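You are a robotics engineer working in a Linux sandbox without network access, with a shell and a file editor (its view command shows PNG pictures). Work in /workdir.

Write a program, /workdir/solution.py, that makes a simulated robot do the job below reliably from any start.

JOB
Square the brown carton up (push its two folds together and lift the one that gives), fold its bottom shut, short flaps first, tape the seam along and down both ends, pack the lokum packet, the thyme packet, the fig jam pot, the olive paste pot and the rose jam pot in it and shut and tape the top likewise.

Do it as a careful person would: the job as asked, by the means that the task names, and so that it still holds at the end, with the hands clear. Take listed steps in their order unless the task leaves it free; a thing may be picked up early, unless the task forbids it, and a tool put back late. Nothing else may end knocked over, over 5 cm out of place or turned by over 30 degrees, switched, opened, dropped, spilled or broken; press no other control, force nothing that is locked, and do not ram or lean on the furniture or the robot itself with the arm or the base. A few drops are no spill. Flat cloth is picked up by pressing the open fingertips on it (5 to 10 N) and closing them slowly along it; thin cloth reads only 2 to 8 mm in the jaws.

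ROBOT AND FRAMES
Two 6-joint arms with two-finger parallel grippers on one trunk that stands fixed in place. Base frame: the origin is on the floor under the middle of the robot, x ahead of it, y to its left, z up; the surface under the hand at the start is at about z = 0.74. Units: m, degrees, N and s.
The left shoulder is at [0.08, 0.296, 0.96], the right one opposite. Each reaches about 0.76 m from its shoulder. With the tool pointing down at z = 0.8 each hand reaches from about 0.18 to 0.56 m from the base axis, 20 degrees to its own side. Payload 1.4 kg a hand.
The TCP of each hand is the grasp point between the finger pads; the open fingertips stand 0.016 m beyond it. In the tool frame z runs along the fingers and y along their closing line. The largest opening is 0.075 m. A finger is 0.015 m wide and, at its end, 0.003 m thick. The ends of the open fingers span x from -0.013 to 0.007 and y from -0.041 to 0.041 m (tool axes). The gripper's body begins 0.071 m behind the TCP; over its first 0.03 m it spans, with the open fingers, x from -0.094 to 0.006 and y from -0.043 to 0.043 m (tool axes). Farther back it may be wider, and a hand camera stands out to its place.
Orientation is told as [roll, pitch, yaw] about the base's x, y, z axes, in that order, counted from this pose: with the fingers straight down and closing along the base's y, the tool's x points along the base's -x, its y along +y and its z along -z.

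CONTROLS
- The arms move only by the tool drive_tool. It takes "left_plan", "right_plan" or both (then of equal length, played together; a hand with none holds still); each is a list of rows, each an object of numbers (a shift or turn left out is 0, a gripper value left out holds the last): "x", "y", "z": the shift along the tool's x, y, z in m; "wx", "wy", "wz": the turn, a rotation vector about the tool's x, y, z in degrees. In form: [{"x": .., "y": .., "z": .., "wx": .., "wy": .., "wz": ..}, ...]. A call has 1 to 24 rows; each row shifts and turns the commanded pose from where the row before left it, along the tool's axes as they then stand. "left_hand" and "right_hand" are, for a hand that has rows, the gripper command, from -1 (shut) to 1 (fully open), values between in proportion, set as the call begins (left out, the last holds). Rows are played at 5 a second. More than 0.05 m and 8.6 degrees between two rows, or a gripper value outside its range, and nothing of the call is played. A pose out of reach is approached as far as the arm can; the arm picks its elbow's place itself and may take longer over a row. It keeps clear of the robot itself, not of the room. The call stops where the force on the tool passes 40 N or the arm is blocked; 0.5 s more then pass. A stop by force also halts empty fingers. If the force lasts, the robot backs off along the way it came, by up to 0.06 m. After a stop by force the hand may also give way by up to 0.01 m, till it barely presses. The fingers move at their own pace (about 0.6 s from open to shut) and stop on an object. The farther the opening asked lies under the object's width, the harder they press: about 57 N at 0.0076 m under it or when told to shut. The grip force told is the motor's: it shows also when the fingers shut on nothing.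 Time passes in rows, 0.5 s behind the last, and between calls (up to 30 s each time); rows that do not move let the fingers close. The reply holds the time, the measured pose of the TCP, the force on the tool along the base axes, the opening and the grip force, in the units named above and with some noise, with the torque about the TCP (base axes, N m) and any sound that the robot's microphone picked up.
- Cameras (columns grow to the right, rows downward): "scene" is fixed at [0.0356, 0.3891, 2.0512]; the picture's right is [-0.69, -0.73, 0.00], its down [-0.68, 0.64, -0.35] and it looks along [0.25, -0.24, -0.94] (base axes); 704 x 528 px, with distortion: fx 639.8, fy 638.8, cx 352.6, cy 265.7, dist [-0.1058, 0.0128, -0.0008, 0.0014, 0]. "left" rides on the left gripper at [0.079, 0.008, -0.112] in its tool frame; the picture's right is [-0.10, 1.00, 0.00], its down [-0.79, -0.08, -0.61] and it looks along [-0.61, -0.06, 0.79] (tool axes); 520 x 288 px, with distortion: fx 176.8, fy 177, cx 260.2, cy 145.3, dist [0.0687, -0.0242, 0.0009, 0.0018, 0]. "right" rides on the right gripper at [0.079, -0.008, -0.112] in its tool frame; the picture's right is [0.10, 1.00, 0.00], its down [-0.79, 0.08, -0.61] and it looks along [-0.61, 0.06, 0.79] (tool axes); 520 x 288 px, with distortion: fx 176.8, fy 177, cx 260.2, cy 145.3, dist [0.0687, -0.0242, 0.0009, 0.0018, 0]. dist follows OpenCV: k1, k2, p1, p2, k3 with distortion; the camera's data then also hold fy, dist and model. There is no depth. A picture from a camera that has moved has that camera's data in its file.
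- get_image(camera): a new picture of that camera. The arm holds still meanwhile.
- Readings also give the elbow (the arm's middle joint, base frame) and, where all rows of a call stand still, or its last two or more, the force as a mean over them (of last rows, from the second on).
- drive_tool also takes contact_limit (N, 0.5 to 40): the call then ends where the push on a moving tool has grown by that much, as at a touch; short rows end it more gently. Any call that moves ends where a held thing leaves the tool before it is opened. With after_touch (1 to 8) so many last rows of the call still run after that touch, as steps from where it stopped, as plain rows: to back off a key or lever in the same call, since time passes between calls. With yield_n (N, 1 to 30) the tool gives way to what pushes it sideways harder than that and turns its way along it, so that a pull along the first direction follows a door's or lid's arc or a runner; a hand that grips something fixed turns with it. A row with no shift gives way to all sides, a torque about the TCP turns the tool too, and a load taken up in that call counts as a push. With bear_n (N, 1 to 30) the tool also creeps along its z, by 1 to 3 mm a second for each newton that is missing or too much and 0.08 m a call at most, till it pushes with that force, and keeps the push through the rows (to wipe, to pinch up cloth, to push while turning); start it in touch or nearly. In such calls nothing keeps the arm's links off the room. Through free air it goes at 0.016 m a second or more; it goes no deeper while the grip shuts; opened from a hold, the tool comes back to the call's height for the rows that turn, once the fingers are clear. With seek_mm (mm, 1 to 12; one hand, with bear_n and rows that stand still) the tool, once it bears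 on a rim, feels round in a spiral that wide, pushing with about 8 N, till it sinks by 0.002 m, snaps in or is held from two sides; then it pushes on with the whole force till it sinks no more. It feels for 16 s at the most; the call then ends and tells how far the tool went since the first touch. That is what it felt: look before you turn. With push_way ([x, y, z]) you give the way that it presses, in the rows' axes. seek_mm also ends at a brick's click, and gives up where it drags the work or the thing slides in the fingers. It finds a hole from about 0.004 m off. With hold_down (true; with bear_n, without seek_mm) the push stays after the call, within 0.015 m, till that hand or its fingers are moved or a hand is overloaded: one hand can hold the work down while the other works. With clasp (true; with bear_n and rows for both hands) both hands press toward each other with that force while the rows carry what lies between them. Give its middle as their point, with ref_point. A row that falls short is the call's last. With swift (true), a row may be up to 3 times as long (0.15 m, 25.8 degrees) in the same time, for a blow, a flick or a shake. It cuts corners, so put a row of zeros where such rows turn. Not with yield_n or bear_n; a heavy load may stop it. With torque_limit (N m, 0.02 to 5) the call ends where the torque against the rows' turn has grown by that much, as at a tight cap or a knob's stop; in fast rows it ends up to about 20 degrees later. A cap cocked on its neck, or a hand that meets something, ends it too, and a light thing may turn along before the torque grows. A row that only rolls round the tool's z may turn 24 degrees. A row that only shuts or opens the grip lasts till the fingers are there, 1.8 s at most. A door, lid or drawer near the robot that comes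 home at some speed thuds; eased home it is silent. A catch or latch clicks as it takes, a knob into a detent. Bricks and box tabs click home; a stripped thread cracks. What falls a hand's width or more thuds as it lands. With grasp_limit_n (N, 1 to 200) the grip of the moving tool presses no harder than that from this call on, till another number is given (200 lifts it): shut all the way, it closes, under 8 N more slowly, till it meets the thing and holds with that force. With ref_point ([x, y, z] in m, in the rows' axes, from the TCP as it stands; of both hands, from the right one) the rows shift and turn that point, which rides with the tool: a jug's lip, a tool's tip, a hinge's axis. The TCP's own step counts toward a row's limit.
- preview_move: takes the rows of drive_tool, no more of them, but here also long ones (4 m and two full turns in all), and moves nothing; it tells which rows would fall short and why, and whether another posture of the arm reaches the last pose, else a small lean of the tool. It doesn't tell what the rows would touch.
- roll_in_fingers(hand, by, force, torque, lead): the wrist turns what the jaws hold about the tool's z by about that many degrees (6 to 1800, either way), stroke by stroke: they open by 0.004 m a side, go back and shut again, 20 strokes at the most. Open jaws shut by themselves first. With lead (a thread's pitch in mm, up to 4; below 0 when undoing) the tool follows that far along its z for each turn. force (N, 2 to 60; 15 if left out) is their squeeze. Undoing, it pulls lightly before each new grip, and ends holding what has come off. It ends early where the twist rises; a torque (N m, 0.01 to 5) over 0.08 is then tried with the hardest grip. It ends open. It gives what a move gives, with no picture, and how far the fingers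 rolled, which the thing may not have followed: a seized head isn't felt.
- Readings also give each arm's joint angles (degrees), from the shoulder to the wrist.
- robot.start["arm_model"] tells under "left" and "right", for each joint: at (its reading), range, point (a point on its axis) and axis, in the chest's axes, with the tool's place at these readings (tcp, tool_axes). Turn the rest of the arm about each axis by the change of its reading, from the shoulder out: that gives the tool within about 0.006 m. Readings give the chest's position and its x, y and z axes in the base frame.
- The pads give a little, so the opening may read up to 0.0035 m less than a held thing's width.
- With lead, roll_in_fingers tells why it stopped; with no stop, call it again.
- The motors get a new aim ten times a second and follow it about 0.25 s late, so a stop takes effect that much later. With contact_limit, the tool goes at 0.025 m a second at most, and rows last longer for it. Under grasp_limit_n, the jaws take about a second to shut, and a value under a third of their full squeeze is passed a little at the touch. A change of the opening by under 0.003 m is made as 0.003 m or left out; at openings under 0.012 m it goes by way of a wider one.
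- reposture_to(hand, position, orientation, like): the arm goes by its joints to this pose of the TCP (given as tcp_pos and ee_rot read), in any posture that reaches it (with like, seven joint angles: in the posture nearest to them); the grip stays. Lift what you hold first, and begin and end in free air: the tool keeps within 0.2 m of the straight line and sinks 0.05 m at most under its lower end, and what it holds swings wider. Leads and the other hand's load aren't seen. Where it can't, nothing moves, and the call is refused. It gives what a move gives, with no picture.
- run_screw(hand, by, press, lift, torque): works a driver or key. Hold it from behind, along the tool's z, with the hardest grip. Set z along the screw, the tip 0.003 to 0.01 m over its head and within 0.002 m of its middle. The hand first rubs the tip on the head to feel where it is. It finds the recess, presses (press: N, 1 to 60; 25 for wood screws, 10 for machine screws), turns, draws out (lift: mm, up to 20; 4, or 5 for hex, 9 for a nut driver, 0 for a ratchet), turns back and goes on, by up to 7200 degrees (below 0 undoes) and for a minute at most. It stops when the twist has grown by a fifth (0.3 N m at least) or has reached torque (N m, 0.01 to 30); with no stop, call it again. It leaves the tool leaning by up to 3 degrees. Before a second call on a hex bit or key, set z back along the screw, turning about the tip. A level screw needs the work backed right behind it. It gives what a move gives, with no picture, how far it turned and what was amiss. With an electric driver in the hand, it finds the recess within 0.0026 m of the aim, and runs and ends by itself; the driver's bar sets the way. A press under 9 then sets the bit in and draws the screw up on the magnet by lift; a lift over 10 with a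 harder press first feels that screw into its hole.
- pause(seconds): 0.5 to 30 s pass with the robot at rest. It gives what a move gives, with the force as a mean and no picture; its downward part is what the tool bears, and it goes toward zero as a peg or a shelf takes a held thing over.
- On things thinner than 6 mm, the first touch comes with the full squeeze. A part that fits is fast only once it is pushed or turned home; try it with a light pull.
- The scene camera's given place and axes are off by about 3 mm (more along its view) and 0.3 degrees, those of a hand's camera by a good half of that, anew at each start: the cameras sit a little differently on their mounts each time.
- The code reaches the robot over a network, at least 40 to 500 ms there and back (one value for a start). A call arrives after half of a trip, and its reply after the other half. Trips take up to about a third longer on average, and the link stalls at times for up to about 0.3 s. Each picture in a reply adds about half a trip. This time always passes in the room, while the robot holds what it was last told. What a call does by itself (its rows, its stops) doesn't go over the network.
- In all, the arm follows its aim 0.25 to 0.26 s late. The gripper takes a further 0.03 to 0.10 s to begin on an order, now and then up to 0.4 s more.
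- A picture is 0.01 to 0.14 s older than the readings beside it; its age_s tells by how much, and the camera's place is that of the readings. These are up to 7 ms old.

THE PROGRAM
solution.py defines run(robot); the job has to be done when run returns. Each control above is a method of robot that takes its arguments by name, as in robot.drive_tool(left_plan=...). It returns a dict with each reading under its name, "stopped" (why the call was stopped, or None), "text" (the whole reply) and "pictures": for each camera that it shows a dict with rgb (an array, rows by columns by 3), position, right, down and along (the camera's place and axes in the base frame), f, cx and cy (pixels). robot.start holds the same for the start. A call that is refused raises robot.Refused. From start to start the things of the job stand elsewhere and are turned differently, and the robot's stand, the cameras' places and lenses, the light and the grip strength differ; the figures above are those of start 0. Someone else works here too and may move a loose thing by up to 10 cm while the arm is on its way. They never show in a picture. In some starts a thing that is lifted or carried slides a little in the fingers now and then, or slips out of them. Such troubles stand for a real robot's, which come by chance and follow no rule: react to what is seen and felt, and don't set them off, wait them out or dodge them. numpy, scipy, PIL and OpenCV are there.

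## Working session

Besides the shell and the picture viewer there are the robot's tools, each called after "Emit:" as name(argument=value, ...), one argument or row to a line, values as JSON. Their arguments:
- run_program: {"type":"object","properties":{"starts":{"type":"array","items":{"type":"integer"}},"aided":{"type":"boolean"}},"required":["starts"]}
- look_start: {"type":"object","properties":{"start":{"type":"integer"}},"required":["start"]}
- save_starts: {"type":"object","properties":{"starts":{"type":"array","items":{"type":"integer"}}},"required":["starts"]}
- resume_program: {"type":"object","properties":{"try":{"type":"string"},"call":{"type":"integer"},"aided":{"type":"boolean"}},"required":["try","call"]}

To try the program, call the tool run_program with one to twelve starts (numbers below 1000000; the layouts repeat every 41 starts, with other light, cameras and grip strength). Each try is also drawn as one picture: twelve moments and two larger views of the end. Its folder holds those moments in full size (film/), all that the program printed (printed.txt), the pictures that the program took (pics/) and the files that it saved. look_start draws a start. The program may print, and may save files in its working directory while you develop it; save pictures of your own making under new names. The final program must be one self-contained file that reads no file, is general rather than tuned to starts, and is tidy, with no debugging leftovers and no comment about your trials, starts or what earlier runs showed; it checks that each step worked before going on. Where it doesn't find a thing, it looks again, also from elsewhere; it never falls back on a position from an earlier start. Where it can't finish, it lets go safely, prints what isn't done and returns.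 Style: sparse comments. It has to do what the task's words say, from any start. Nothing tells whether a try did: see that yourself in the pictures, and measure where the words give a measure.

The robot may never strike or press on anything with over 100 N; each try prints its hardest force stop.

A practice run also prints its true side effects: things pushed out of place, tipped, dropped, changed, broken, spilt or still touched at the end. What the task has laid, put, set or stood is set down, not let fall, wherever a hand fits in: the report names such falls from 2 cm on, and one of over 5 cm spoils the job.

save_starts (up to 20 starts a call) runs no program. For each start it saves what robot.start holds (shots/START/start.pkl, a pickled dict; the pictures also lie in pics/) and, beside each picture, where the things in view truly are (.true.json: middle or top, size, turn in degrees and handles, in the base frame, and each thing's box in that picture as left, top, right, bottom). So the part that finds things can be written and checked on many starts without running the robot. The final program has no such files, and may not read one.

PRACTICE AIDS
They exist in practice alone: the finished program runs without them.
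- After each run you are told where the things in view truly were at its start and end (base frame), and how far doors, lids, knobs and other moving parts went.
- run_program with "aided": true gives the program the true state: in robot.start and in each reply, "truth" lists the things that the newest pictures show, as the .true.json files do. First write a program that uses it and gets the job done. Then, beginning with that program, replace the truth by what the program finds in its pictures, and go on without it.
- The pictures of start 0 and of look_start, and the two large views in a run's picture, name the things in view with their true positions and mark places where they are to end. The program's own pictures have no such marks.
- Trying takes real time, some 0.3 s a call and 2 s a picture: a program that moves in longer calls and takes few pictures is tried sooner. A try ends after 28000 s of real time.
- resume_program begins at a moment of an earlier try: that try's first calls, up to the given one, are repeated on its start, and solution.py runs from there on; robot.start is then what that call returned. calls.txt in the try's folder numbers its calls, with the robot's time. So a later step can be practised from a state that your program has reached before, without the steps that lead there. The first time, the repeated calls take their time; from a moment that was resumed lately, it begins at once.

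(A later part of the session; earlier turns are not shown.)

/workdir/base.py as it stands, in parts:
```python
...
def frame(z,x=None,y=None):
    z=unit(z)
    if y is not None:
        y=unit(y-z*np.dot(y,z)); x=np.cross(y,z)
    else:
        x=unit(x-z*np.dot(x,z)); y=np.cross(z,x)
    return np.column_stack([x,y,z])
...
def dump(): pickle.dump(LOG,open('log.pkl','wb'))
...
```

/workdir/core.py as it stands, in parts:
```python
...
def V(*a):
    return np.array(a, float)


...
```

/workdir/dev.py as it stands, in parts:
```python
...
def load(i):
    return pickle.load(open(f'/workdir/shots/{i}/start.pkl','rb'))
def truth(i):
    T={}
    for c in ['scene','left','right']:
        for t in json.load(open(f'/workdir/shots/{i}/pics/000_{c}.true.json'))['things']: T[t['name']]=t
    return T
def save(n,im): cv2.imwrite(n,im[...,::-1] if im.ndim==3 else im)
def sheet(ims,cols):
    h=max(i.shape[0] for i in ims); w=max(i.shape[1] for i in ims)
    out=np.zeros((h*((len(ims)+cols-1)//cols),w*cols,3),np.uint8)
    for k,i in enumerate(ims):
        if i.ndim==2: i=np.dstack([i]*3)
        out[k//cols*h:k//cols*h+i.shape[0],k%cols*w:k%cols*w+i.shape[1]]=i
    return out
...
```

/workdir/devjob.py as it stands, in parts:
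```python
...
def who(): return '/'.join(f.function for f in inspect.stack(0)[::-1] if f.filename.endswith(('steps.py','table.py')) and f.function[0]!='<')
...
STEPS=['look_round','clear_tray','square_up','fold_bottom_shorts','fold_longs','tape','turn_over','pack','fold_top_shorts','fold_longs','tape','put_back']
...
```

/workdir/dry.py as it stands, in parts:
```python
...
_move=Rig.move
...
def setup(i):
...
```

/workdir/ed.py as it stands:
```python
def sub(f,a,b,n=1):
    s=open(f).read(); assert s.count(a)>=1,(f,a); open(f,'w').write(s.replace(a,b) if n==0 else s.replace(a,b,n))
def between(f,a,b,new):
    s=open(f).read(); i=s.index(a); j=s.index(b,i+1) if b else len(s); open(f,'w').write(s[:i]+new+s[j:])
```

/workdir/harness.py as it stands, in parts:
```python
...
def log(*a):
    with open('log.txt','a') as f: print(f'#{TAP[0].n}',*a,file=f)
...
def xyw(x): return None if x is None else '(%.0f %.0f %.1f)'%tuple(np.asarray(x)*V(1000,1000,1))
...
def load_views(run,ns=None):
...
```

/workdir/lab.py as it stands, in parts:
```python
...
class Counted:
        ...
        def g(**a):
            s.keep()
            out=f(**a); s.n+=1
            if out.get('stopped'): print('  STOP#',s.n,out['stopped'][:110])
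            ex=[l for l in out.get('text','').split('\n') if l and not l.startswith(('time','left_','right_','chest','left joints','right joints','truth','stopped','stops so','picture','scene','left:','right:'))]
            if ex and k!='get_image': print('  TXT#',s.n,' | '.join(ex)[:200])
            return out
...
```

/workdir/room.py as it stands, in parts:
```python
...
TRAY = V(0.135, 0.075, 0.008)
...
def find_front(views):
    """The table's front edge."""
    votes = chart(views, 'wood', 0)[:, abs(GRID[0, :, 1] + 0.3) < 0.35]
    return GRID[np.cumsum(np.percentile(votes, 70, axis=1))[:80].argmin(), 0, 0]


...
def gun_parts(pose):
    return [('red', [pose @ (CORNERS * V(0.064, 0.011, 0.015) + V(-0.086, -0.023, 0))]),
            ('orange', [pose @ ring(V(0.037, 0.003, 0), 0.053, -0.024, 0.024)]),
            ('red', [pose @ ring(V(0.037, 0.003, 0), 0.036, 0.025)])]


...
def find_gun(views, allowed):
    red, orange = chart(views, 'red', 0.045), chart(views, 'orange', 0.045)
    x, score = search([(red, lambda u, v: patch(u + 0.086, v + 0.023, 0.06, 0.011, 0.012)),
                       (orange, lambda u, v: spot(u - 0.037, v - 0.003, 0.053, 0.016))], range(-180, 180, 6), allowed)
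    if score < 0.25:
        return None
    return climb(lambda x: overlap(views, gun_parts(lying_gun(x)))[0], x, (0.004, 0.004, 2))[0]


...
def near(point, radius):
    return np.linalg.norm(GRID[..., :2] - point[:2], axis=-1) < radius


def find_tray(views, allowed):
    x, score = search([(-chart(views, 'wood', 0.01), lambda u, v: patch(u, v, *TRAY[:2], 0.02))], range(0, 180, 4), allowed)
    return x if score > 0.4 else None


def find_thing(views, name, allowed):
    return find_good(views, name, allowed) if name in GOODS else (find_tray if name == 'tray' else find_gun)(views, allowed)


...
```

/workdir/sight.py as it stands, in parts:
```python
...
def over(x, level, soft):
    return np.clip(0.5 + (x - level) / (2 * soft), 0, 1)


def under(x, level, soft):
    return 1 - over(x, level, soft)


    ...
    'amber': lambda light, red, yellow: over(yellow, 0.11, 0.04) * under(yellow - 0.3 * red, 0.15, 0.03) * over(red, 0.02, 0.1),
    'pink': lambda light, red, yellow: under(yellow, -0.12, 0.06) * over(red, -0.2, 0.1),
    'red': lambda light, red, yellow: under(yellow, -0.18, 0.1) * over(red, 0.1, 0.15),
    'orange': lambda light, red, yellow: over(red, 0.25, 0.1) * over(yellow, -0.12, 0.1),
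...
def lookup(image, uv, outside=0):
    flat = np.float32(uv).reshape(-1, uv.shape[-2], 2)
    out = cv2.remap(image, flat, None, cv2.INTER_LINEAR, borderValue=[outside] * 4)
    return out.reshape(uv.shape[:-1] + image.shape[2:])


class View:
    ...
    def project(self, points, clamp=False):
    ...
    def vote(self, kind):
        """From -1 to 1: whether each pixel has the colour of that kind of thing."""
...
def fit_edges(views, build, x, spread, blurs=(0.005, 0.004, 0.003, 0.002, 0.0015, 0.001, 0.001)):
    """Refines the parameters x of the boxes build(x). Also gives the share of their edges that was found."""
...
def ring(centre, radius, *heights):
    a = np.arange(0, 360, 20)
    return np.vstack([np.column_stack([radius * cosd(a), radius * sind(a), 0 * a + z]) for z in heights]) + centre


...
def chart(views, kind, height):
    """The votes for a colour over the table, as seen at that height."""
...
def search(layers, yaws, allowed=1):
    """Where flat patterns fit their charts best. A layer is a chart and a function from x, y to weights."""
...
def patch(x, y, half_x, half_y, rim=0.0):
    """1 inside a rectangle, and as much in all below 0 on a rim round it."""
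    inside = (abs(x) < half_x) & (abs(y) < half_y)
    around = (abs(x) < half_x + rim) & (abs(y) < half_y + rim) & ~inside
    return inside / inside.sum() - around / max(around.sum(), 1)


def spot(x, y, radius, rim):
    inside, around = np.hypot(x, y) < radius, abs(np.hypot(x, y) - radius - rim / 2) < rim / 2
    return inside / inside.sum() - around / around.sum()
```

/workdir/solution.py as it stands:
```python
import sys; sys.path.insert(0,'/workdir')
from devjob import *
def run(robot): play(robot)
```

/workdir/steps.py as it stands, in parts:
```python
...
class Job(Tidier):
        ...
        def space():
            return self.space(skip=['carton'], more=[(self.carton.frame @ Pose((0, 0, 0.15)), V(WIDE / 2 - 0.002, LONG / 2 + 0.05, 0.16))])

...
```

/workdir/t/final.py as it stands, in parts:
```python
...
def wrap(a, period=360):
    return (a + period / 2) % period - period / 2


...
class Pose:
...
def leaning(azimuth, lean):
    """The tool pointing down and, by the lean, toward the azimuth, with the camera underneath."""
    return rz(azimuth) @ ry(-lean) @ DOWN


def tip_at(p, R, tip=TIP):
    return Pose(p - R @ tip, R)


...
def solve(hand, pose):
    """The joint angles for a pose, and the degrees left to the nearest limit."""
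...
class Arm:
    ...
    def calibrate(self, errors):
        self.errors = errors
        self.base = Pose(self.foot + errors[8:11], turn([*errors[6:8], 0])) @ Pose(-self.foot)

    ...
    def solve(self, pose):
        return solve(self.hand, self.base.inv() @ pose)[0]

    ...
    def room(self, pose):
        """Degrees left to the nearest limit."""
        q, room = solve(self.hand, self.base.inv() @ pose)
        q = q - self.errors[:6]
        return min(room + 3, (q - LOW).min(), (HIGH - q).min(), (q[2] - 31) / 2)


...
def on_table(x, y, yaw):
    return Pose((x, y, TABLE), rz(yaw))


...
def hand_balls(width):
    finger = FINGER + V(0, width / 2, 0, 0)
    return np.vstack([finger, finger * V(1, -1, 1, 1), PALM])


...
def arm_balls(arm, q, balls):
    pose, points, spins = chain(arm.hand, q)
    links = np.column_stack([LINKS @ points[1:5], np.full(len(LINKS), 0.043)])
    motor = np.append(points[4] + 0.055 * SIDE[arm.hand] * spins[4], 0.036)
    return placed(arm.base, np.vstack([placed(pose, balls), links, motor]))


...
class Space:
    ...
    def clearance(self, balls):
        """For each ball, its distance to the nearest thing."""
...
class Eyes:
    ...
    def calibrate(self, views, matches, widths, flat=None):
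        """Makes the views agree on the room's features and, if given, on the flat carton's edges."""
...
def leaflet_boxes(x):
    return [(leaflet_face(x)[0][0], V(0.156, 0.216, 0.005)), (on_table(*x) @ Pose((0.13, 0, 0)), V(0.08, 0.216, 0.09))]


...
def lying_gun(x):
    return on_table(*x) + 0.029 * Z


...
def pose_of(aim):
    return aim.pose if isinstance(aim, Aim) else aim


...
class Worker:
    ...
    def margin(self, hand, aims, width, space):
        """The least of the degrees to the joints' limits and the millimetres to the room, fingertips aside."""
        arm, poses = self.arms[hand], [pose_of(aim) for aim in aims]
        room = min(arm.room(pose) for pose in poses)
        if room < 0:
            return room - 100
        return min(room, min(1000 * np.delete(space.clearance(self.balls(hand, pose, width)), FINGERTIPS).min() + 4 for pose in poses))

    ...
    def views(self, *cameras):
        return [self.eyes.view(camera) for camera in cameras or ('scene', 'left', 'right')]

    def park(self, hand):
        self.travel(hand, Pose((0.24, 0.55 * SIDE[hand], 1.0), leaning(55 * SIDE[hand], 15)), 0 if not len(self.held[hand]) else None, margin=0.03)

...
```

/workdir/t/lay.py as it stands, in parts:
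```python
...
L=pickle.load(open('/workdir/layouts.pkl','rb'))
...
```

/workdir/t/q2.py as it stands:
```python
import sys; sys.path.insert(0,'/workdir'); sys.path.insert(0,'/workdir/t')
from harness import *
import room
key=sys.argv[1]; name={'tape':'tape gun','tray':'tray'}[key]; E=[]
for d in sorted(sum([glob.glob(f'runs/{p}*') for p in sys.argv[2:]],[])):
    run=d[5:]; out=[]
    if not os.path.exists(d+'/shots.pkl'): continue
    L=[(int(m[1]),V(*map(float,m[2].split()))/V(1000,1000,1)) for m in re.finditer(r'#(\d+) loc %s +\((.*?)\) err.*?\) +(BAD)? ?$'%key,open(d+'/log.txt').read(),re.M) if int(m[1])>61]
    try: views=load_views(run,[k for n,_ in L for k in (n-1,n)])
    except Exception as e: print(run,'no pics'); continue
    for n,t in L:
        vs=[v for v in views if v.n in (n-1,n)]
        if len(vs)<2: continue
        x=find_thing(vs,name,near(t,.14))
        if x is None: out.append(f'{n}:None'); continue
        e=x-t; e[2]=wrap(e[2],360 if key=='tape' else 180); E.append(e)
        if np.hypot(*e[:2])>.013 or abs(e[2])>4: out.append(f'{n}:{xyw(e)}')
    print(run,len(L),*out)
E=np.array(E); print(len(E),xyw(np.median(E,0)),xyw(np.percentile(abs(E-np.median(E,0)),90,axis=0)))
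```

```bash
cd /workdir; sed -n 122,202p sight.py; cat > t/q3.py <<'EOF'
import sys; sys.path.insert(0,'/workdir'); sys.path.insert(0,'/workdir/t')
from harness import *
from dev import save,sheet
ims=[]
for v in load_views('074_start14',[383,384,359,360]):
    a=np.dstack([v.vote('red')*127+128,v.vote('orange')*127+128,v.free*128]).astype(np.uint8); b=v.rgb
    t=v.truth.get('red tape gun'); print(v.camera,v.n,v.wood[v.camera])
    if v.camera=='scene': a,b=a[:200,250:610],b[:200,250:610]
    ims+=[cv2.resize(np.ascontiguousarray(i),(400,222)) for i in (b,a)]
    if v.camera!='scene':
        P=lying_gun(V(.481,-.614,27) if v.n>370 else V(.595,-.64,-13))@np.array([[-.09,-.023,.015],[-.05,-.023,.015],[.037,.003,.025],[-.008,.003,.025]])
        print(lookup(v.tone-v.wood[v.camera],v.project(P)[None])[0])
save('v/a.png',sheet(ims,4))
EOF
python t/q3.py
```

```text
class Boxes:
    def __init__(self, boxes):
        boxes = list(boxes)
        self.p = np.array([pose.p for pose, _ in boxes])
        self.R = np.array([pose.R for pose, _ in boxes])
        self.half = np.array([half for _, half in boxes])

    def place(self, index, local):
        return self.p[index] + np.einsum('nij,nj->ni', self.R[index], local * self.half[index])

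    def corners(self):
        return self.p[:, None] + np.einsum('bij,bcj->bci', self.R, CORNERS * self.half[:, None])

    def hide(self, eye, points):
        start = np.einsum('bi,bij->bj', eye - self.p, self.R)
        way = np.einsum('ni,bij->nbj', points - eye, self.R) + 1e-12
        reach = np.abs((self.half - 0.0003) / way)
        enter, leave = (-start / way - reach).max(2), (-start / way + reach).min(2)
        return ((enter < leave) & (enter < 0.998) & (leave > 0)).any(1)

    def outline(self, view, step=0.009):
        """Points on the boxes' contours that the view shows: box, place in it, and the edge's axis."""
        facing = np.einsum('bi,bij->bj', view.pose.p - self.p, self.R) / self.half
        found = []
        for b, half in enumerate(self.half):
            for axis in np.flatnonzero(half > step / 2):
                i, j = (axis + 1) % 3, (axis + 2) % 3
                count = int(2 * half[axis] / step)
                for s, t in ((-1, -1), (-1, 1), (1, -1), (1, 1)):
                    if (s * facing[b, i] > 1) != (t * facing[b, j] > 1):
                        part = np.empty((count, 5))
                        part[:, [i, j, 3, 4]] = s, t, b, axis
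                        part[:, axis] = (2 * np.arange(count) + 1) / count - 1
                        found.append(part)
        found = np.vstack(found)
        index, local, axis = found[:, 3].astype(int), found[:, :3], found[:, 4].astype(int)
        points = self.place(index, local)
        uv = view.project(points)
        along = view.project(points + 0.002 * self.R[index, :, axis]) - uv
        size = np.linalg.norm(along, axis=1)
        keep = (lookup(view.free, uv[None])[0] > 0.99) & (size > 0.2) & (size < 20)
        keep[keep] = ~self.hide(view.pose.p, points[keep])
        return index[keep], local[keep], uv[keep], along[keep, ::-1] * V(-1, 1) / size[keep, None]


def edge_terms(view, model, blur):
    """Contour points, how each one's shift shows in the picture, how far off an edge is seen, and the trust in that."""
    index, local, uv, normal = model.outline(view)
    if len(uv) < 5:
        return None
    pixels = max(0.8, blur * view.f[0] / np.linalg.norm(model.p.mean(0) - view.pose.p))
    offsets = np.arange(-2.5 * pixels - 1.5, 2.5 * pixels + 1.6, 0.5)
    strength = view.contrast(uv, normal, offsets)
    before, here, after = strength[:, :-2], strength[:, 1:-1], strength[:, 2:]
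    peak = (here > before) & (here >= after)
    place = offsets[1:-1] + 0.25 * (before - after) / np.minimum(before + after - 2 * here, -1e-6) * peak
    weight = peak * here ** 2.5 / (here ** 2 + 1) * np.exp(-0.5 * (place / pixels) ** 2)
    total = weight.sum(1)
    trust = total / (total + 0.3)
    scale = np.sqrt(trust) / (2 * pixels)
    points = model.place(index, local)
    slope = np.column_stack([((view.project(points + 1e-4 * e) - uv) * normal).sum(1) / 1e-4 for e in np.eye(3)])
    return index, local, slope * scale[:, None], (weight * place).sum(1) / (total + 1e-9) * scale, trust


def fit_edges(views, build, x, spread, blurs=(0.005, 0.004, 0.003, 0.002, 0.0015, 0.001, 0.001)):
    """Refines the parameters x of the boxes build(x). Also gives the share of their edges that was found."""
    prior, x = np.array(x, float), np.array(x, float)
    for blur in blurs:
        model = Boxes(build(x))
        nudged = [Boxes(build(x + 0.01 * step)) for step in np.diag(spread)]
        H, pull, trusts = np.eye(len(x)), (prior - x) / spread, []
        for index, local, slope, offset, trust in filter(None, (edge_terms(view, model, blur) for view in views)):
            points = model.place(index, local)
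            J = 100 * np.column_stack([((other.place(index, local) - points) * slope).sum(1) for other in nudged])
            H, pull, trusts = H + J.T @ J, pull + J.T @ offset, trusts + list(trust)
        x += spread * np.linalg.solve(H, pull) * (1.4 if blur > 0.001 else 1)
    return x, np.mean(trusts or [0])


# ---------------------------------------------------------------- fitting coloured shapes
scene 359 [ 4.083  0.561 -0.003]
right 360 [4.025 0.503 0.   ]
[[ 0.181  0.447 -0.377]
 [ 0.386  0.24  -0.279]
 [ 0.167  0.356 -0.335]
 [ 0.473  0.187  0.038]]
scene 383 [ 4.083  0.561 -0.003]
right 384 [4.025 0.503 0.   ]
[[ 0.256  0.336 -0.373]
 [-0.057  0.712 -0.472]
 [-0.058  0.565 -0.434]
 [ 0.255  0.208  0.059]]
```

View /workdir/v/a.png

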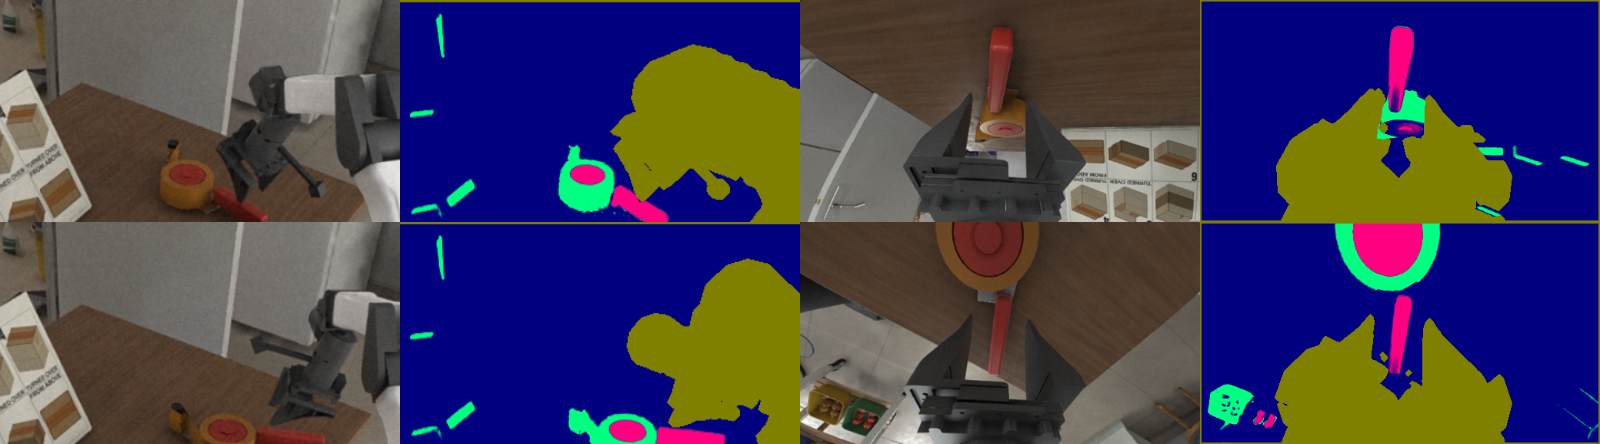

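```bash
cd /workdir; cat > t/e1.py <<'EOF'
import sys; sys.path.insert(0,'/workdir')
from ed import *
sub('sight.py',"""    'pink': lambda light, red, yellow: under(yellow, -0.12, 0.06) * over(red, -0.2, 0.1),
""","""    'warm': lambda light, red, yellow: over(red, 0.19, 0.08),
""")
sub('room.py',"('orange', [pose @ ring(V(0.037, 0.003, 0), 0.053, -0.024, 0.024)])","('warm', [pose @ ring(V(0.037, 0.003, 0), 0.053, -0.024, 0.024)])")
between('room.py',"    red, orange = chart(views, 'red', 0.045)","    if score < 0.25:","""    red, warm = chart(views, 'red', 0.045), chart(views, 'warm', 0.05)
    x, score = search([(red, lambda u, v: patch(u + 0.086, v + 0.023, 0.06, 0.011, 0.012) + 0.5 * spot(u - 0.037, v - 0.003, 0.036, 0.016)),
                       (warm, lambda u, v: spot(u - 0.037, v - 0.003, 0.053, 0.016))], range(-180, 180, 6), allowed)
""")
sub('room.py',"    return x if score > 0.4 else None\n","""    if score < 0.4:
        return None
    return fit_edges(views, lambda x: [(on_table(*x) + 0.011 * Z, V(*TRAY[:2], 0.001))], x, V(0.01, 0.01, 4))[0]
""")
EOF
python t/e1.py; grep -n pink *.py | grep -v -e job.py -e lab.py | head; OMP_NUM_THREADS=1 python t/q2.py tape 069 07 | grep -e : -e '(';  OMP_NUM_THREADS=1 python t/q2.py tray 05 06 07 | grep -e : -e '('
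cat > t/q4.py <<'EOF'
import sys; sys.path.insert(0,'/workdir'); sys.path.insert(0,'/workdir/t')
from harness import *
for d in sorted(sum([glob.glob(f'runs/{p}*') for p in sys.argv[1:]],[])):
    run=d[5:]
    try:
        n0=int([l for l in open(d+'/log.txt') if '== 0' in l][0].split()[0][1:]); S=pickle.load(open(d+'/shots.pkl','rb')); views=load_views(run,[s['n'] for s in S if s['n']<=n0])
    except Exception as e: continue
    T={k:t for v in views for k,t in v.truth.items()}; front=find_front(views); out=[]
    for name,key,vs,c,r in (('tape gun','red tape gun',views[:-2],V(front+.25,-.55),.27),('tray','cream gift tray',views,V(*T['lokum packet']['centre']),.12)):
        x=find_thing(vs,name,near(c,r)); t=V(*T[key]['centre'][:2],T[key]['yaw']) if key in T else 0
        e=None if x is None else x-t
        if e is not None: e[2]=wrap(e[2],360 if 'gun' in name else 180)
        out.append(xyw(e))
    print(run,*out)
EOF
OMP_NUM_THREADS=1 python t/q4.py 058 072 074
```

```text
072_start4 3 276:(-3 14 0.4)
44 (-0 4 0.1) (8 7 1.6)
074_start14 6 63:(18 0 -5.2)
33 (2 -1 -0.3) (9 7 1.5)
058_start1 (-8 6 2.1) (-3 -1 -0.9)
058_start34 (-5 12 0.5) (2 1 -0.7)
058_start7 (4 1 0.2) (6 -5 -0.7)
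072_start13 (2 1 0.1) (7 -6 -1.2)
072_start22 (-1 11 0.2) (-0 7 0.3)
072_start4 (4 14 0.5) (0 5 -0.2)
072_start7 (6 2 0.0) (6 -6 -0.7)
074_start0 (3 5 0.8) (5 -1 -0.1)
074_start14 (9 10 0.6) (9 -1 0.1)
074_start2 (-8 11 2.1) (-7 0 -0.7)
074_start3 (-6 8 1.0) (-5 1 0.9)
074_start5 (1 7 0.8) (3 2 -0.6)
```

```bash
cd /workdir; cat t/lay.py; cat > t/q5.py <<'EOF'
import sys; sys.path.insert(0,'/workdir'); sys.path.insert(0,'/workdir/t')
from dry import *
out=[]
for i in range(40):
    l=lay.L[i]; lf=l['leaflet']; out.append((mm(lf[0]+(lf[1]+.08)*np.tan(np.radians(lf[2]))),i,mm(l['table'][0]),xyw(lf)))
for o in sorted(out): print(*o,end=' | ')
EOF
python t/q5.py; grep -n "leaflet\|front" runs/074_start8/log.txt | head -3
```

```text
from st import *
from room import *
import pickle
REL={'lokum packet':(-.065,-.04),'thyme packet':(.055,-.04),'fig jam pot':(-.095,.038),'olive paste pot':(-.015,.038),'rose jam pot':(.065,.038)}
L=pickle.load(open('/workdir/layouts.pkl','rb'))
def layout(i):
    T=dev.truth(i)
    for k in GOODS:
        t=T.get(k)
        if t and 'centre' in t:
            F=on_table(*t['centre'][:2],t['yaw'])@Pose((-REL[k][0],-REL[k][1],0)); return F,{k:F@Pose((*REL[k],.004+GOODS[k][1][2])) for k in GOODS}
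    return None,None
def leaning(az,lean): return rz(az)@ry(-lean)@DOWN
if __name__=='__main__':
  arm=Arm('left'); arm.calibrate(np.r_[0,.5,0,3,0,-1,np.zeros(2),.008,np.zeros(8)])
  for i in range(40):
    F,goods=layout(i)
    if F is None: print(i,'?'); continue
    left=dict(goods); out=[]
    while left:
        best={}
        for k,P in left.items():
            half=GOODS[k][1]; sp=Space([TOP,(F+.006*Z,V(.135,.075,.003))]+[(Q,GOODS[n][1]*(V(.85,.85,1) if GOODS[n][2] else 1)) for n,Q in left.items() if n!=k]); HB=hand_balls(2*half[1]+.014)
            az0=heading(P.p-V(.06,.3,0)); yaw=heading(P.R[:,0])
            for az in (range(0,360,15) if GOODS[k][2] else [yaw+s+d for s in (0,180) for d in (-10,0,10)]):
              if abs(wrap(az-az0))>115: continue
              for side in (0,-15,15):
                for lean in range(0,61,5):
                    G=tip_at(P.p+(half[2]-.011)*Z,rz(az)@rx(side)@ry(-lean)@DOWN,V(-.003,0,.006))
                    if arm.room(G)>4 and sp.clearance(arm_balls(arm,arm.solve(G),HB)).min()>-.001:
                        best[k]=min(best.get(k,(99,)),(lean+abs(side)*.9,lean,side)); break
        if not best: out+=[k[:3]+':XX' for k in left]; break
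        k=min(best,key=best.get); out.append(f'{k[:3]}:{best[k][1]}'+("'" if best[k][2] else '')); del left[k]
    print(i,(F.p[:2]*100).round(),round(heading(F.R[:,0])),*out)
542 18 162 (564 -242 8.0) | 547 4 166 (547 -66 0.8) | 559 21 162 (550 -256 -2.8) | 562 6 174 (563 -140 0.8) | 579 0 170 (580 -65 -4.9) | 595 9 186 (603 -172 4.7) | 598 30 206 (589 -234 -3.4) | 606 13 222 (626 -308 5.1) | 614 25 214 (670 -259 17.4) | 615 8 422 (617 -96 8.2) | 619 37 218 (619 -77 -7.2) | 620 33 210 (596 -286 -6.6) | 625 38 442 (630 -138 4.9) | 628 34 218 (627 -83 -14.0) | 631 39 214 (669 -182 20.7) | 635 32 270 (682 -295 12.5) | 636 29 210 (636 -192 -0.1) | 641 11 166 (646 -26 -5.4) | 642 22 266 (646 -102 12.1) | 651 26 210 (659 -184 4.7) | 657 7 274 (661 -29 -4.7) | 662 5 266 (662 -76 0.1) | 668 20 50 (517 655 11.6) | 673 31 270 (668 -112 -7.7) | 677 36 266 (680 -139 2.5) | 679 16 218 (664 -275 -4.4) | 682 2 262 (674 -225 -3.0) | 684 17 486 (687 -165 1.8) | 686 10 266 (698 -235 4.2) | 686 27 270 (686 -83 6.1) | 687 12 310 (693 -260 1.9) | 692 19 270 (700 -298 2.1) | 703 24 262 (678 -214 -10.4) | 712 35 266 (696 -212 -6.9) | 725 15 266 (722 -257 -0.7) | 732 3 314 (721 -258 -3.6) | 754 14 318 (764 -274 2.7) | 754 28 314 (750 -114 -5.6) | 790 1 154 (745 -249 -15.0) | 800 23 318 (759 -201 -18.4) | 9:#61 front 130 rear 521 flat (305 -193 3.3) l(306 -193 3.2) 2
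```

View /workdir/runs/074_start8/film.png

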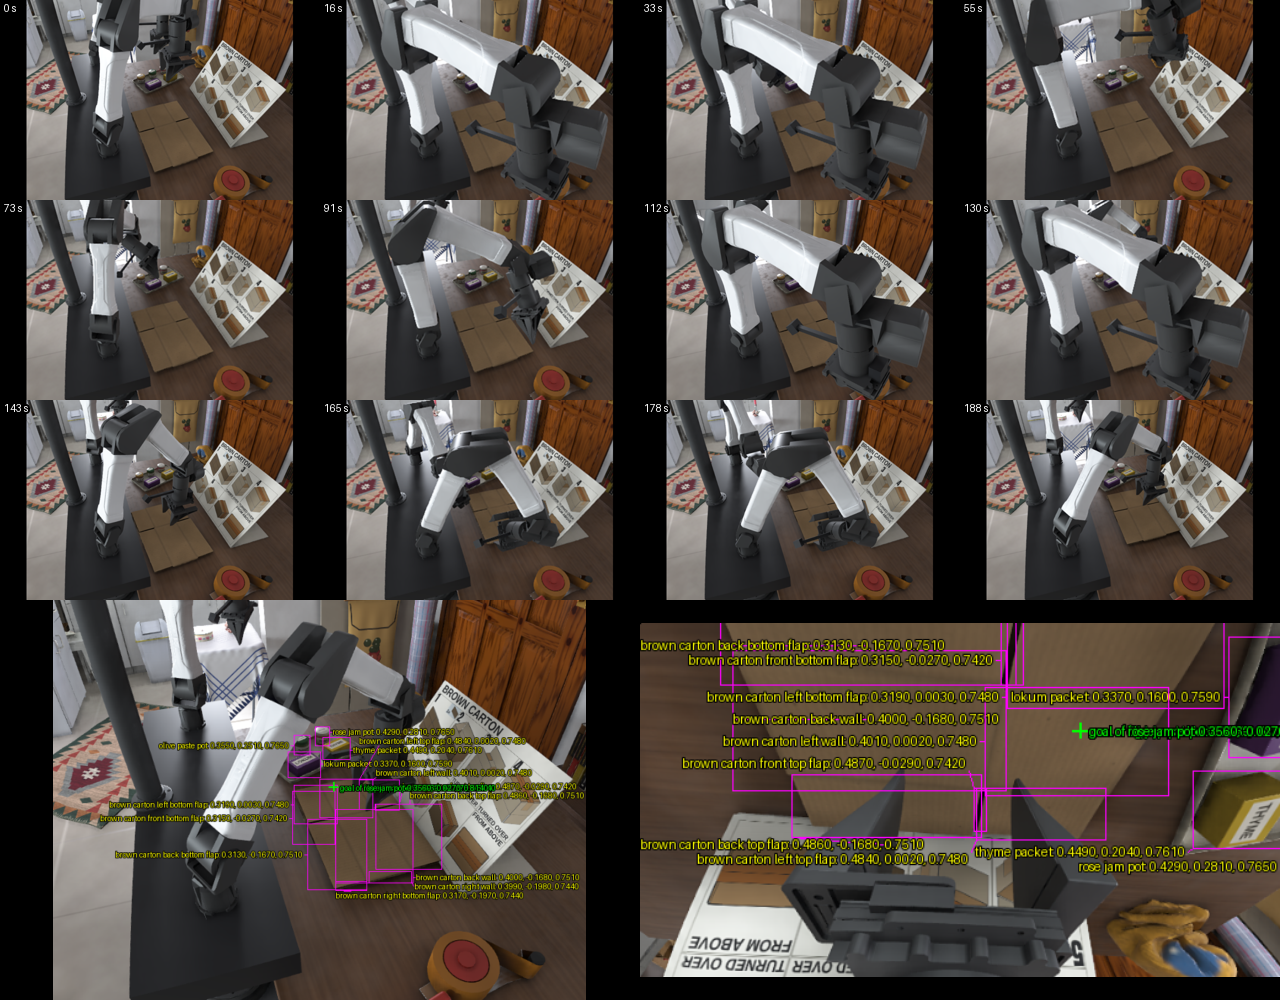

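```bash
cd /workdir; cat > t/q6.py <<'EOF'
import sys; sys.path.insert(0,'/workdir'); sys.path.insert(0,'/workdir/t')
from dry import *
import dry
REC={}
def move(g,left=None,right=None,**k):
    job=g.robot.r.job; w=who()
    if not k.get('joints'):
      for h,way in (('left',left),('right',right)):
        for a in ([] if way is None else way if isinstance(way,list) else [way]):
            REC.setdefault((STEP[0],w),[]).append((h,job.carton.frame.inv()@pose_of(a),np.vstack([hand_balls(k.get('grip',{}).get(h,g.arms[h].width)),job.held[h]])))
    out=dry._move(g,left,right,**k)
    for a in g.arms.values(): a.q=a.wanted.copy(); a.lag*=0
    return out
Rig.move=move; os.chdir('/tmp/dry'); job=setup(13); STEP=[0]
for h in SIDE: job.park(h)
for k in range(1,11):
    STEP[0]=k; getattr(job,STEPS[k])()
pickle.dump(REC,open('/workdir/t/rec.pkl','wb')); print([(k,len(v)) for k,v in REC.items()])
print([(i,mm(dev.load(i)['pictures']['scene']['position'])) for i in range(40)])
EOF
OMP_NUM_THREADS=1 python t/q6.py
```

```text
[((1, 'clear_tray/slide_tray/slide'), 13), ((2, 'square_up/place_flat/drag'), 12), ((2, 'square_up/place_flat/spin_flat'), 24), ((2, 'square_up/open_flat/pin'), 8), ((2, 'square_up/open_flat'), 21), ((2, 'square_up/stand_up'), 14), ((3, 'fold_bottom_shorts/take_flap'), 8), ((3, 'fold_bottom_shorts/lead'), 4), ((3, 'fold_bottom_shorts/fold_short'), 38), ((3, 'fold_bottom_shorts/leave_flap'), 6), ((4, 'fold_longs/shift/take_flap'), 4), ((4, 'fold_longs/shift/lead'), 4), ((4, 'fold_longs/shift/leave_flap'), 3), ((4, 'fold_longs/fold_back_flap'), 24), ((4, 'fold_longs/fold_back_flap/bend_long'), 12), ((4, 'fold_longs/bend_long'), 15), ((5, 'tape/take_gun/slide_gun/slide'), 13), ((5, 'tape/take_gun'), 3), ((5, 'tape/take_gun/lift'), 1), ((5, 'tape/hold_flaps'),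 4), ((5, 'tape/run_tape'), 53), ((5, 'tape/put_down'), 5), ((6, 'turn_over/tip_over'), 4), ((6, 'turn_over/tip_over/both'), 32), ((7, 'pack/shift/take_flap'), 4), ((7, 'pack/shift/lead'), 4), ((7, 'pack/shift/leave_flap'), 3), ((7, 'pack/splay'), 22), ((7, 'pack/pack_good'), 65), ((7, 'pack/pack_good/lift'), 5), ((8, 'fold_top_shorts'), 36), ((9, 'fold_longs/shift/take_flap'), 4), ((9, 'fold_longs/shift/lead'), 4), ((9, 'fold_longs/shift/leave_flap'), 3), ((9, 'fold_longs/fold_back_flap'), 24), ((9, 'fold_longs/fold_back_flap/bend_long'), 12), ((9, 'fold_longs/bend_long'), 15), ((10, 'tape/take_gun'), 3), ((10, 'tape/take_gun/lift'), 1), ((10, 'tape/hold_flaps'), 4), ((10, 'tape/run_tape'), 53), ((10, 'tape/put_down'), 5)]
[(0, [36, 389, 2051]), (1, [164, 39, 1733]), (2, [64, -281, 2126]), (3, [279, -245, 1830]), (4, [150, -582, 1479]), (5, [222, -387, 1610]), (6, [80, -600, 1537]), (7, [221, 670, 1655]), (8, [102, -717, 1391]), (9, [-81, 218, 2136]), (10, [235, -175, 1806]), (11, [60, 98, 1735]), (12, [66, -751, 1369]), (13, [-44, 148, 2155]), (14, [39, 423, 1629]), (15, [157, -414, 2113]), (16, [236, 226, 1820]), (17, [195, 379, 1794]), (18, [56, -1340, 1870]), (19, [221, -293, 1820]), (20, [229, -745, 1410]), (21, [173, -790, 1444]), (22, [222, -115, 1797]), (23, [422, 340, 1810]), (24, [282, 107, 1858]), (25, [171, -164, 1838]), (26, [96, -63, 2112]), (27, [187, 230, 1812]), (28, [281, -192, 1839]), (29, [-448, -783, 2133]), (30, [-57, -676, 1419]), (31, [255, 146, 1829]), (32, [244, -847, 1474]), (33, [14, -687, 1977]), (34, [108, 433, 2096]), (35, [184, 540, 1651]), (36, [244, -53, 1827]), (37, [196, 406, 1749]), (38, [-66, -704, 1341]), (39, [77, -276, 2161])]
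```

```bash
cd /workdir; cat > t/q7.py <<'EOF'
import sys; sys.path.insert(0,'/workdir'); sys.path.insert(0,'/workdir/t')
from harness import *
REC=pickle.load(open('/workdir/t/rec.pkl','rb')); A={h:Arm(h) for h in SIDE}
for a in A.values(): a.calibrate(np.r_[0,.5,0,3,0,-1,np.zeros(2),.008,np.zeros(8)])
def ev(keys,place,rear):
    F=on_table(*place); T=Space(TRUNK); Lf=Space(leaflet_boxes(V(rear,-.15,0))); r={}
    for k in keys:
        for h,P,B in REC[k][::1]:
            P=F@P; b=arm_balls(A[h],A[h].solve(P),B)
            for n,v in (('j'+h[0],A[h].room(P)),('t'+h[0],1000*T.clearance(b).min()),('l'+h[0],1000*Lf.clearance(b).min())):
                r[n]=min(r.get(n,(999,)),(round(v),k[1].split('/')[-1][:6]))
    r['c']=(round(1000*(rear-(F@V(.0735,-.1035,0))[0])),'')
    return r
if __name__=='__main__':
  rear=float(sys.argv[1])
  for steps,names in (((4,5),'open'),((9,10),'sealed')):
    keys=[k for k in REC if k[0] in steps and k[1].split('/')[-1] in ('fold_back_flap','bend_long','hold_flaps','run_tape')]
    R=[(min(v[0]*(1.5 if n[0]=='j' else 1)+(0 if n[0]=='j' else 6) for n,v in r.items()),p,r) for p in product((.38,.39,.40,.41),(-.11,-.08,-.05,-.02),(26,31,36,41,46,51,56)) for r in [ev(keys,p,rear)]]
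    print(names)
    for s,p,r in sorted(R,key=lambda e:-e[0])[:6]+[e for e in R if e[1] in ((.41,-.08,56),(.41,-.08,46))]: print(' ',p,s,{n:v for n,v in r.items() if v[0]<15})
EOF
OMP_NUM_THREADS=1 python t/q7.py .52
```

```text
open
  (0.39, -0.02, 41) 1.5 {'tr': (2, 'run_ta'), 'jl': (1, 'run_ta'), 'c': (7, '')}
  (0.38, -0.05, 41) 1 {'tr': (-5, 'run_ta'), 'jl': (4, 'run_ta')}
  (0.38, -0.02, 41) 1 {'tr': (-5, 'run_ta'), 'jl': (5, 'run_ta')}
  (0.4, -0.05, 46) 0 {'tr': (-4, 'run_ta'), 'lr': (9, 'run_ta'), 'jl': (6, 'run_ta'), 'c': (-6, '')}
  (0.4, -0.02, 46) 0 {'tr': (-1, 'run_ta'), 'lr': (9, 'run_ta'), 'jl': (8, 'run_ta'), 'c': (-6, '')}
  (0.4, -0.08, 46) -1 {'tr': (-7, 'run_ta'), 'lr': (9, 'run_ta'), 'jl': (2, 'run_ta'), 'c': (-6, '')}
  (0.41, -0.08, 46) -10 {'tr': (2, 'run_ta'), 'lr': (0, 'run_ta'), 'jl': (-5, 'run_ta'), 'c': (-16, '')}
  (0.41, -0.08, 56) -17 {'tr': (-17, 'run_ta'), 'lr': (-23, 'run_ta'), 'jl': (14, 'bend_l'), 'c': (-17, '')}
sealed
  (0.39, -0.02, 36) 9.0 {'tr': (4, 'run_ta'), 'lr': (11, 'run_ta'), 'jl': (6, 'bend_l'), 'c': (10, '')}
  (0.38, -0.05, 36) 6 {'tr': (0, 'run_ta'), 'jl': (7, 'run_ta')}
  (0.38, -0.02, 36) 6 {'tr': (0, 'run_ta'), 'jl': (7, 'bend_l')}
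  (0.38, -0.08, 36) 4.5 {'tr': (0, 'run_ta'), 'jl': (3, 'run_ta')}
  (0.39, -0.11, 41) 3 {'tr': (-3, 'run_ta'), 'lr': (-3, 'run_ta'), 'jl': (5, 'run_ta'), 'c': (7, '')}
  (0.39, -0.08, 41) 3 {'tr': (0, 'run_ta'), 'lr': (-3, 'run_ta'), 'jl': (9, 'run_ta'), 'c': (7, '')}
  (0.41, -0.08, 46) -28 {'tr': (2, 'run_ta'), 'lr': (-34, 'run_ta'), 'jl': (10, 'bend_l'), 'c': (-16, '')}
  (0.41, -0.08, 56) -32 {'tr': (-17, 'run_ta'), 'lr': (-38, 'run_ta'), 'jl': (-1, 'bend_l'), 'c': (-17, '')}
```

```bash
cd /workdir; grep -h "gun end" runs/072*/log.txt | cut -c1-100; cat > t/q8.py <<'EOF'
from q7 import *
def detail(key,place,rear,lim=8):
    F=on_table(*place); T=Space(TRUNK); Lf=Space(leaflet_boxes(V(rear,-.15,0)))
    for i,(h,P,B) in enumerate(REC[key]):
        b=arm_balls(A[h],A[h].solve(F@P),B); t=1000*T.clearance(b); l=1000*Lf.clearance(b); j=A[h].room(F@P)
        if min(t.min(),l.min(),j)<lim: print(i,h[0],mm(P@TIP),'j',round(j),'t',round(t.min()),t.argmin(),mm(b[t.argmin(),:3]),'l',round(l.min()),l.argmin(),len(b))
if __name__=='__main__':
    for k,p,r in (((5,'tape/run_tape'),(.414,-.085,56),.547),((5,'tape/run_tape'),(.39,-.05,47),.52),((10,'tape/run_tape'),(.387,-.06,38),.52)): print(p); detail(k,p,r)
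EOF
cd t; python q8.py
```

```text
#418 note gun end roller [-1, 80, 182] off [-1, 5, -3] o(418 -79 57.3) 87 90,90,90,90
#352 note gun end roller [0, 81, 185] off [-6, -4, -5] o(419 -91 55.1) 87 90,90,90,90
#342 note gun end roller [0, 82, 184] off [-4, -1, -4] o(415 -97 54.5) 87 90,90,90,90
#306 note gun end roller [0, 80, 184] off [-4, 11, -5] o(421 -78 55.5) 87 90,90,90,90
(0.414, -0.085, 56)
1 r [18, -200, 294] j 30 t 111 35 [123, -303, 1040] l -3 27 45
31 r [18, 265, 296] j 34 t 6 17 [46, -15, 1072] l 265 32 45
32 r [18, 273, 296] j 35 t 0 17 [40, -11, 1072] l 271 32 45
33 r [18, 281, 296] j 34 t -7 17 [33, -6, 1072] l 277 32 45
34 r [18, 289, 296] j 33 t -13 17 [27, -2, 1072] l 282 32 45
35 r [24, 276, 268] j 35 t 1 17 [41, -2, 1052] l 260 32 45
36 r [24, 276, 262] j 35 t 1 17 [41, -2, 1046] l 257 32 45
37 r [24, 271, 262] j 34 t 5 43 [48, -41, 1055] l 253 32 45
38 r [24, 271, 260] j 34 t 5 43 [48, -40, 1053] l 252 32 45
(0.39, -0.05, 47)
30 r [18, 257, 296] j 28 t 3 43 [46, 35, 1080] l 246 32 45
31 r [18, 265, 296] j 27 t -2 43 [41, 41, 1081] l 251 32 45
32 r [18, 273, 296] j 27 t -7 43 [35, 46, 1081] l 256 32 45
33 r [18, 281, 296] j 26 t -11 43 [30, 52, 1081] l 261 32 45
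34 r [18, 289, 296] j 25 t -14 42 [29, 22, 1090] l 266 32 45
35 r [24, 276, 268] j 28 t -3 43 [37, 55, 1063] l 245 32 45
36 r [24, 276, 262] j 28 t -3 42 [40, 20, 1069] l 242 32 45
37 r [24, 271, 262] j 28 t 0 43 [41, 52, 1057] l 239 32 45
38 r [24, 271, 260] j 28 t 0 43 [41, 52, 1055] l 238 32 45
39 r [28, 267, 256] j 30 t 8 43 [49, 53, 1063] l 232 32 45
(0.387, -0.06, 38)
34 r [18, 289, 226] j 20 t 7 41 [50, 28, 1055] l 220 32 45
40 r [31, 262, 179] j 27 t 5 18 [156, 36, 912] l 183 32 45
41 r [35, 257, 172] j 29 t 1 18 [161, 35, 907] l 178 32 45
46 r [25, 254, 195] j 27 t 7 18 [155, 29, 914] l 186 32 45
50 l [85, -25, 167] j 7 t 80 20 [151, 260, 1009] l 70 18 30
```

```bash
cd /workdir; cat > t/q9.py <<'EOF'
import sys; sys.path.insert(0,'/workdir'); sys.path.insert(0,'/workdir/t')
from dry import *
os.chdir('/tmp/dry'); job=setup(13); job.places={}
def test(place,rear,ly):
    job.things['leaflet']=leaflet_boxes(V(rear,ly,0)); out=[]
    for first in (1,0):
        F=on_table(*place)@Pose((0,0 if first else .013,0))
        def pivot(hand,option,y,z,gap=0):
            side=SIDE[hand]; return F@tip_at(V(side*(WIDE/2+CARD+gap),y,z),leaning(90+90*side+option[0],78)@rz(option[1]),V(0,0,.016))
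        y,z,top=(0.04,0.115,0.2) if first else (0.057,0.1035,0.172)
        sp=job.space(skip=['carton'],more=[(F@Pose((0,0,.15)),V(WIDE/2-.002,LONG/2+.05,.16))])
        for hand in SIDE:
            m=lambda o:job.margin(hand,[pivot(hand,o,*at) for at in ((y,z,.025),(y,z),(y-.02,top),(y-.02,.103,.025))],0,sp)
            out.append(next((a for a in range(0,31,5) if max(m((a,r)) for r in (0,-15,15))>3),99))
    return out
for rear,ly in ((.52,-.13),(.52,-.03),(.545,-.07)):
    print(rear,ly)
    for h in (45,50,56):
        print(' h',h,*[f'{mm((x,y))}{test((x,y,h),rear,ly)}'.replace(' ','') for x in (.36,.39) for y in (-.12,-.08,-.04,0)])
EOF
OMP_NUM_THREADS=1 python t/q9.py
```

```text
0.52 -0.13
 h 45 [360,-120][20,30,15,99] [360,-80][20,99,20,99] [360,-40][25,99,30,99] [360,0][30,99,99,99] [390,-120][20,25,20,99] [390,-80][25,30,25,99] [390,-40][30,30,30,99] [390,0][30,30,99,99]
 h 50 [360,-120][10,25,10,30] [360,-80][15,30,15,99] [360,-40][20,30,20,99] [360,0][25,30,30,99] [390,-120][15,20,15,25] [390,-80][20,25,20,30] [390,-40][20,25,25,30] [390,0][25,25,30,99]
 h 56 [360,-120][5,15,5,25] [360,-80][10,20,10,30] [360,-40][15,25,15,30] [360,0][20,20,25,30] [390,-120][10,10,10,15] [390,-80][10,15,10,20] [390,-40][15,15,15,20] [390,0][20,15,25,25]
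0.52 -0.03
 h 45 [360,-120][20,30,15,99] [360,-80][20,99,20,99] [360,-40][25,99,30,99] [360,0][30,99,99,99] [390,-120][20,25,20,99] [390,-80][25,30,25,99] [390,-40][30,30,30,99] [390,0][30,30,99,99]
 h 50 [360,-120][10,25,10,30] [360,-80][15,30,15,99] [360,-40][20,30,20,99] [360,0][25,30,30,99] [390,-120][15,20,15,25] [390,-80][20,25,20,30] [390,-40][20,25,25,30] [390,0][25,25,30,99]
 h 56 [360,-120][5,15,5,25] [360,-80][10,20,10,30] [360,-40][15,25,15,30] [360,0][20,20,25,30] [390,-120][10,10,10,15] [390,-80][10,15,10,20] [390,-40][15,15,15,20] [390,0][20,15,25,25]
0.545 -0.07
 h 45 [360,-120][20,30,15,99] [360,-80][20,99,20,99] [360,-40][25,99,30,99] [360,0][30,99,99,99] [390,-120][20,25,20,99] [390,-80][25,30,25,99] [390,-40][30,30,30,99] [390,0][30,30,99,99]
 h 50 [360,-120][10,25,10,30] [360,-80][15,30,15,99] [360,-40][20,30,20,99] [360,0][25,30,30,99] [390,-120][15,20,15,25] [390,-80][20,25,20,30] [390,-40][20,25,25,30] [390,0][25,25,30,99]
 h 56 [360,-120][5,15,5,25] [360,-80][10,20,10,30] [360,-40][15,25,15,30] [360,0][20,20,25,30] [390,-120][10,10,10,15] [390,-80][10,15,10,20] [390,-40][15,15,15,20] [390,0][20,15,25,25]
```

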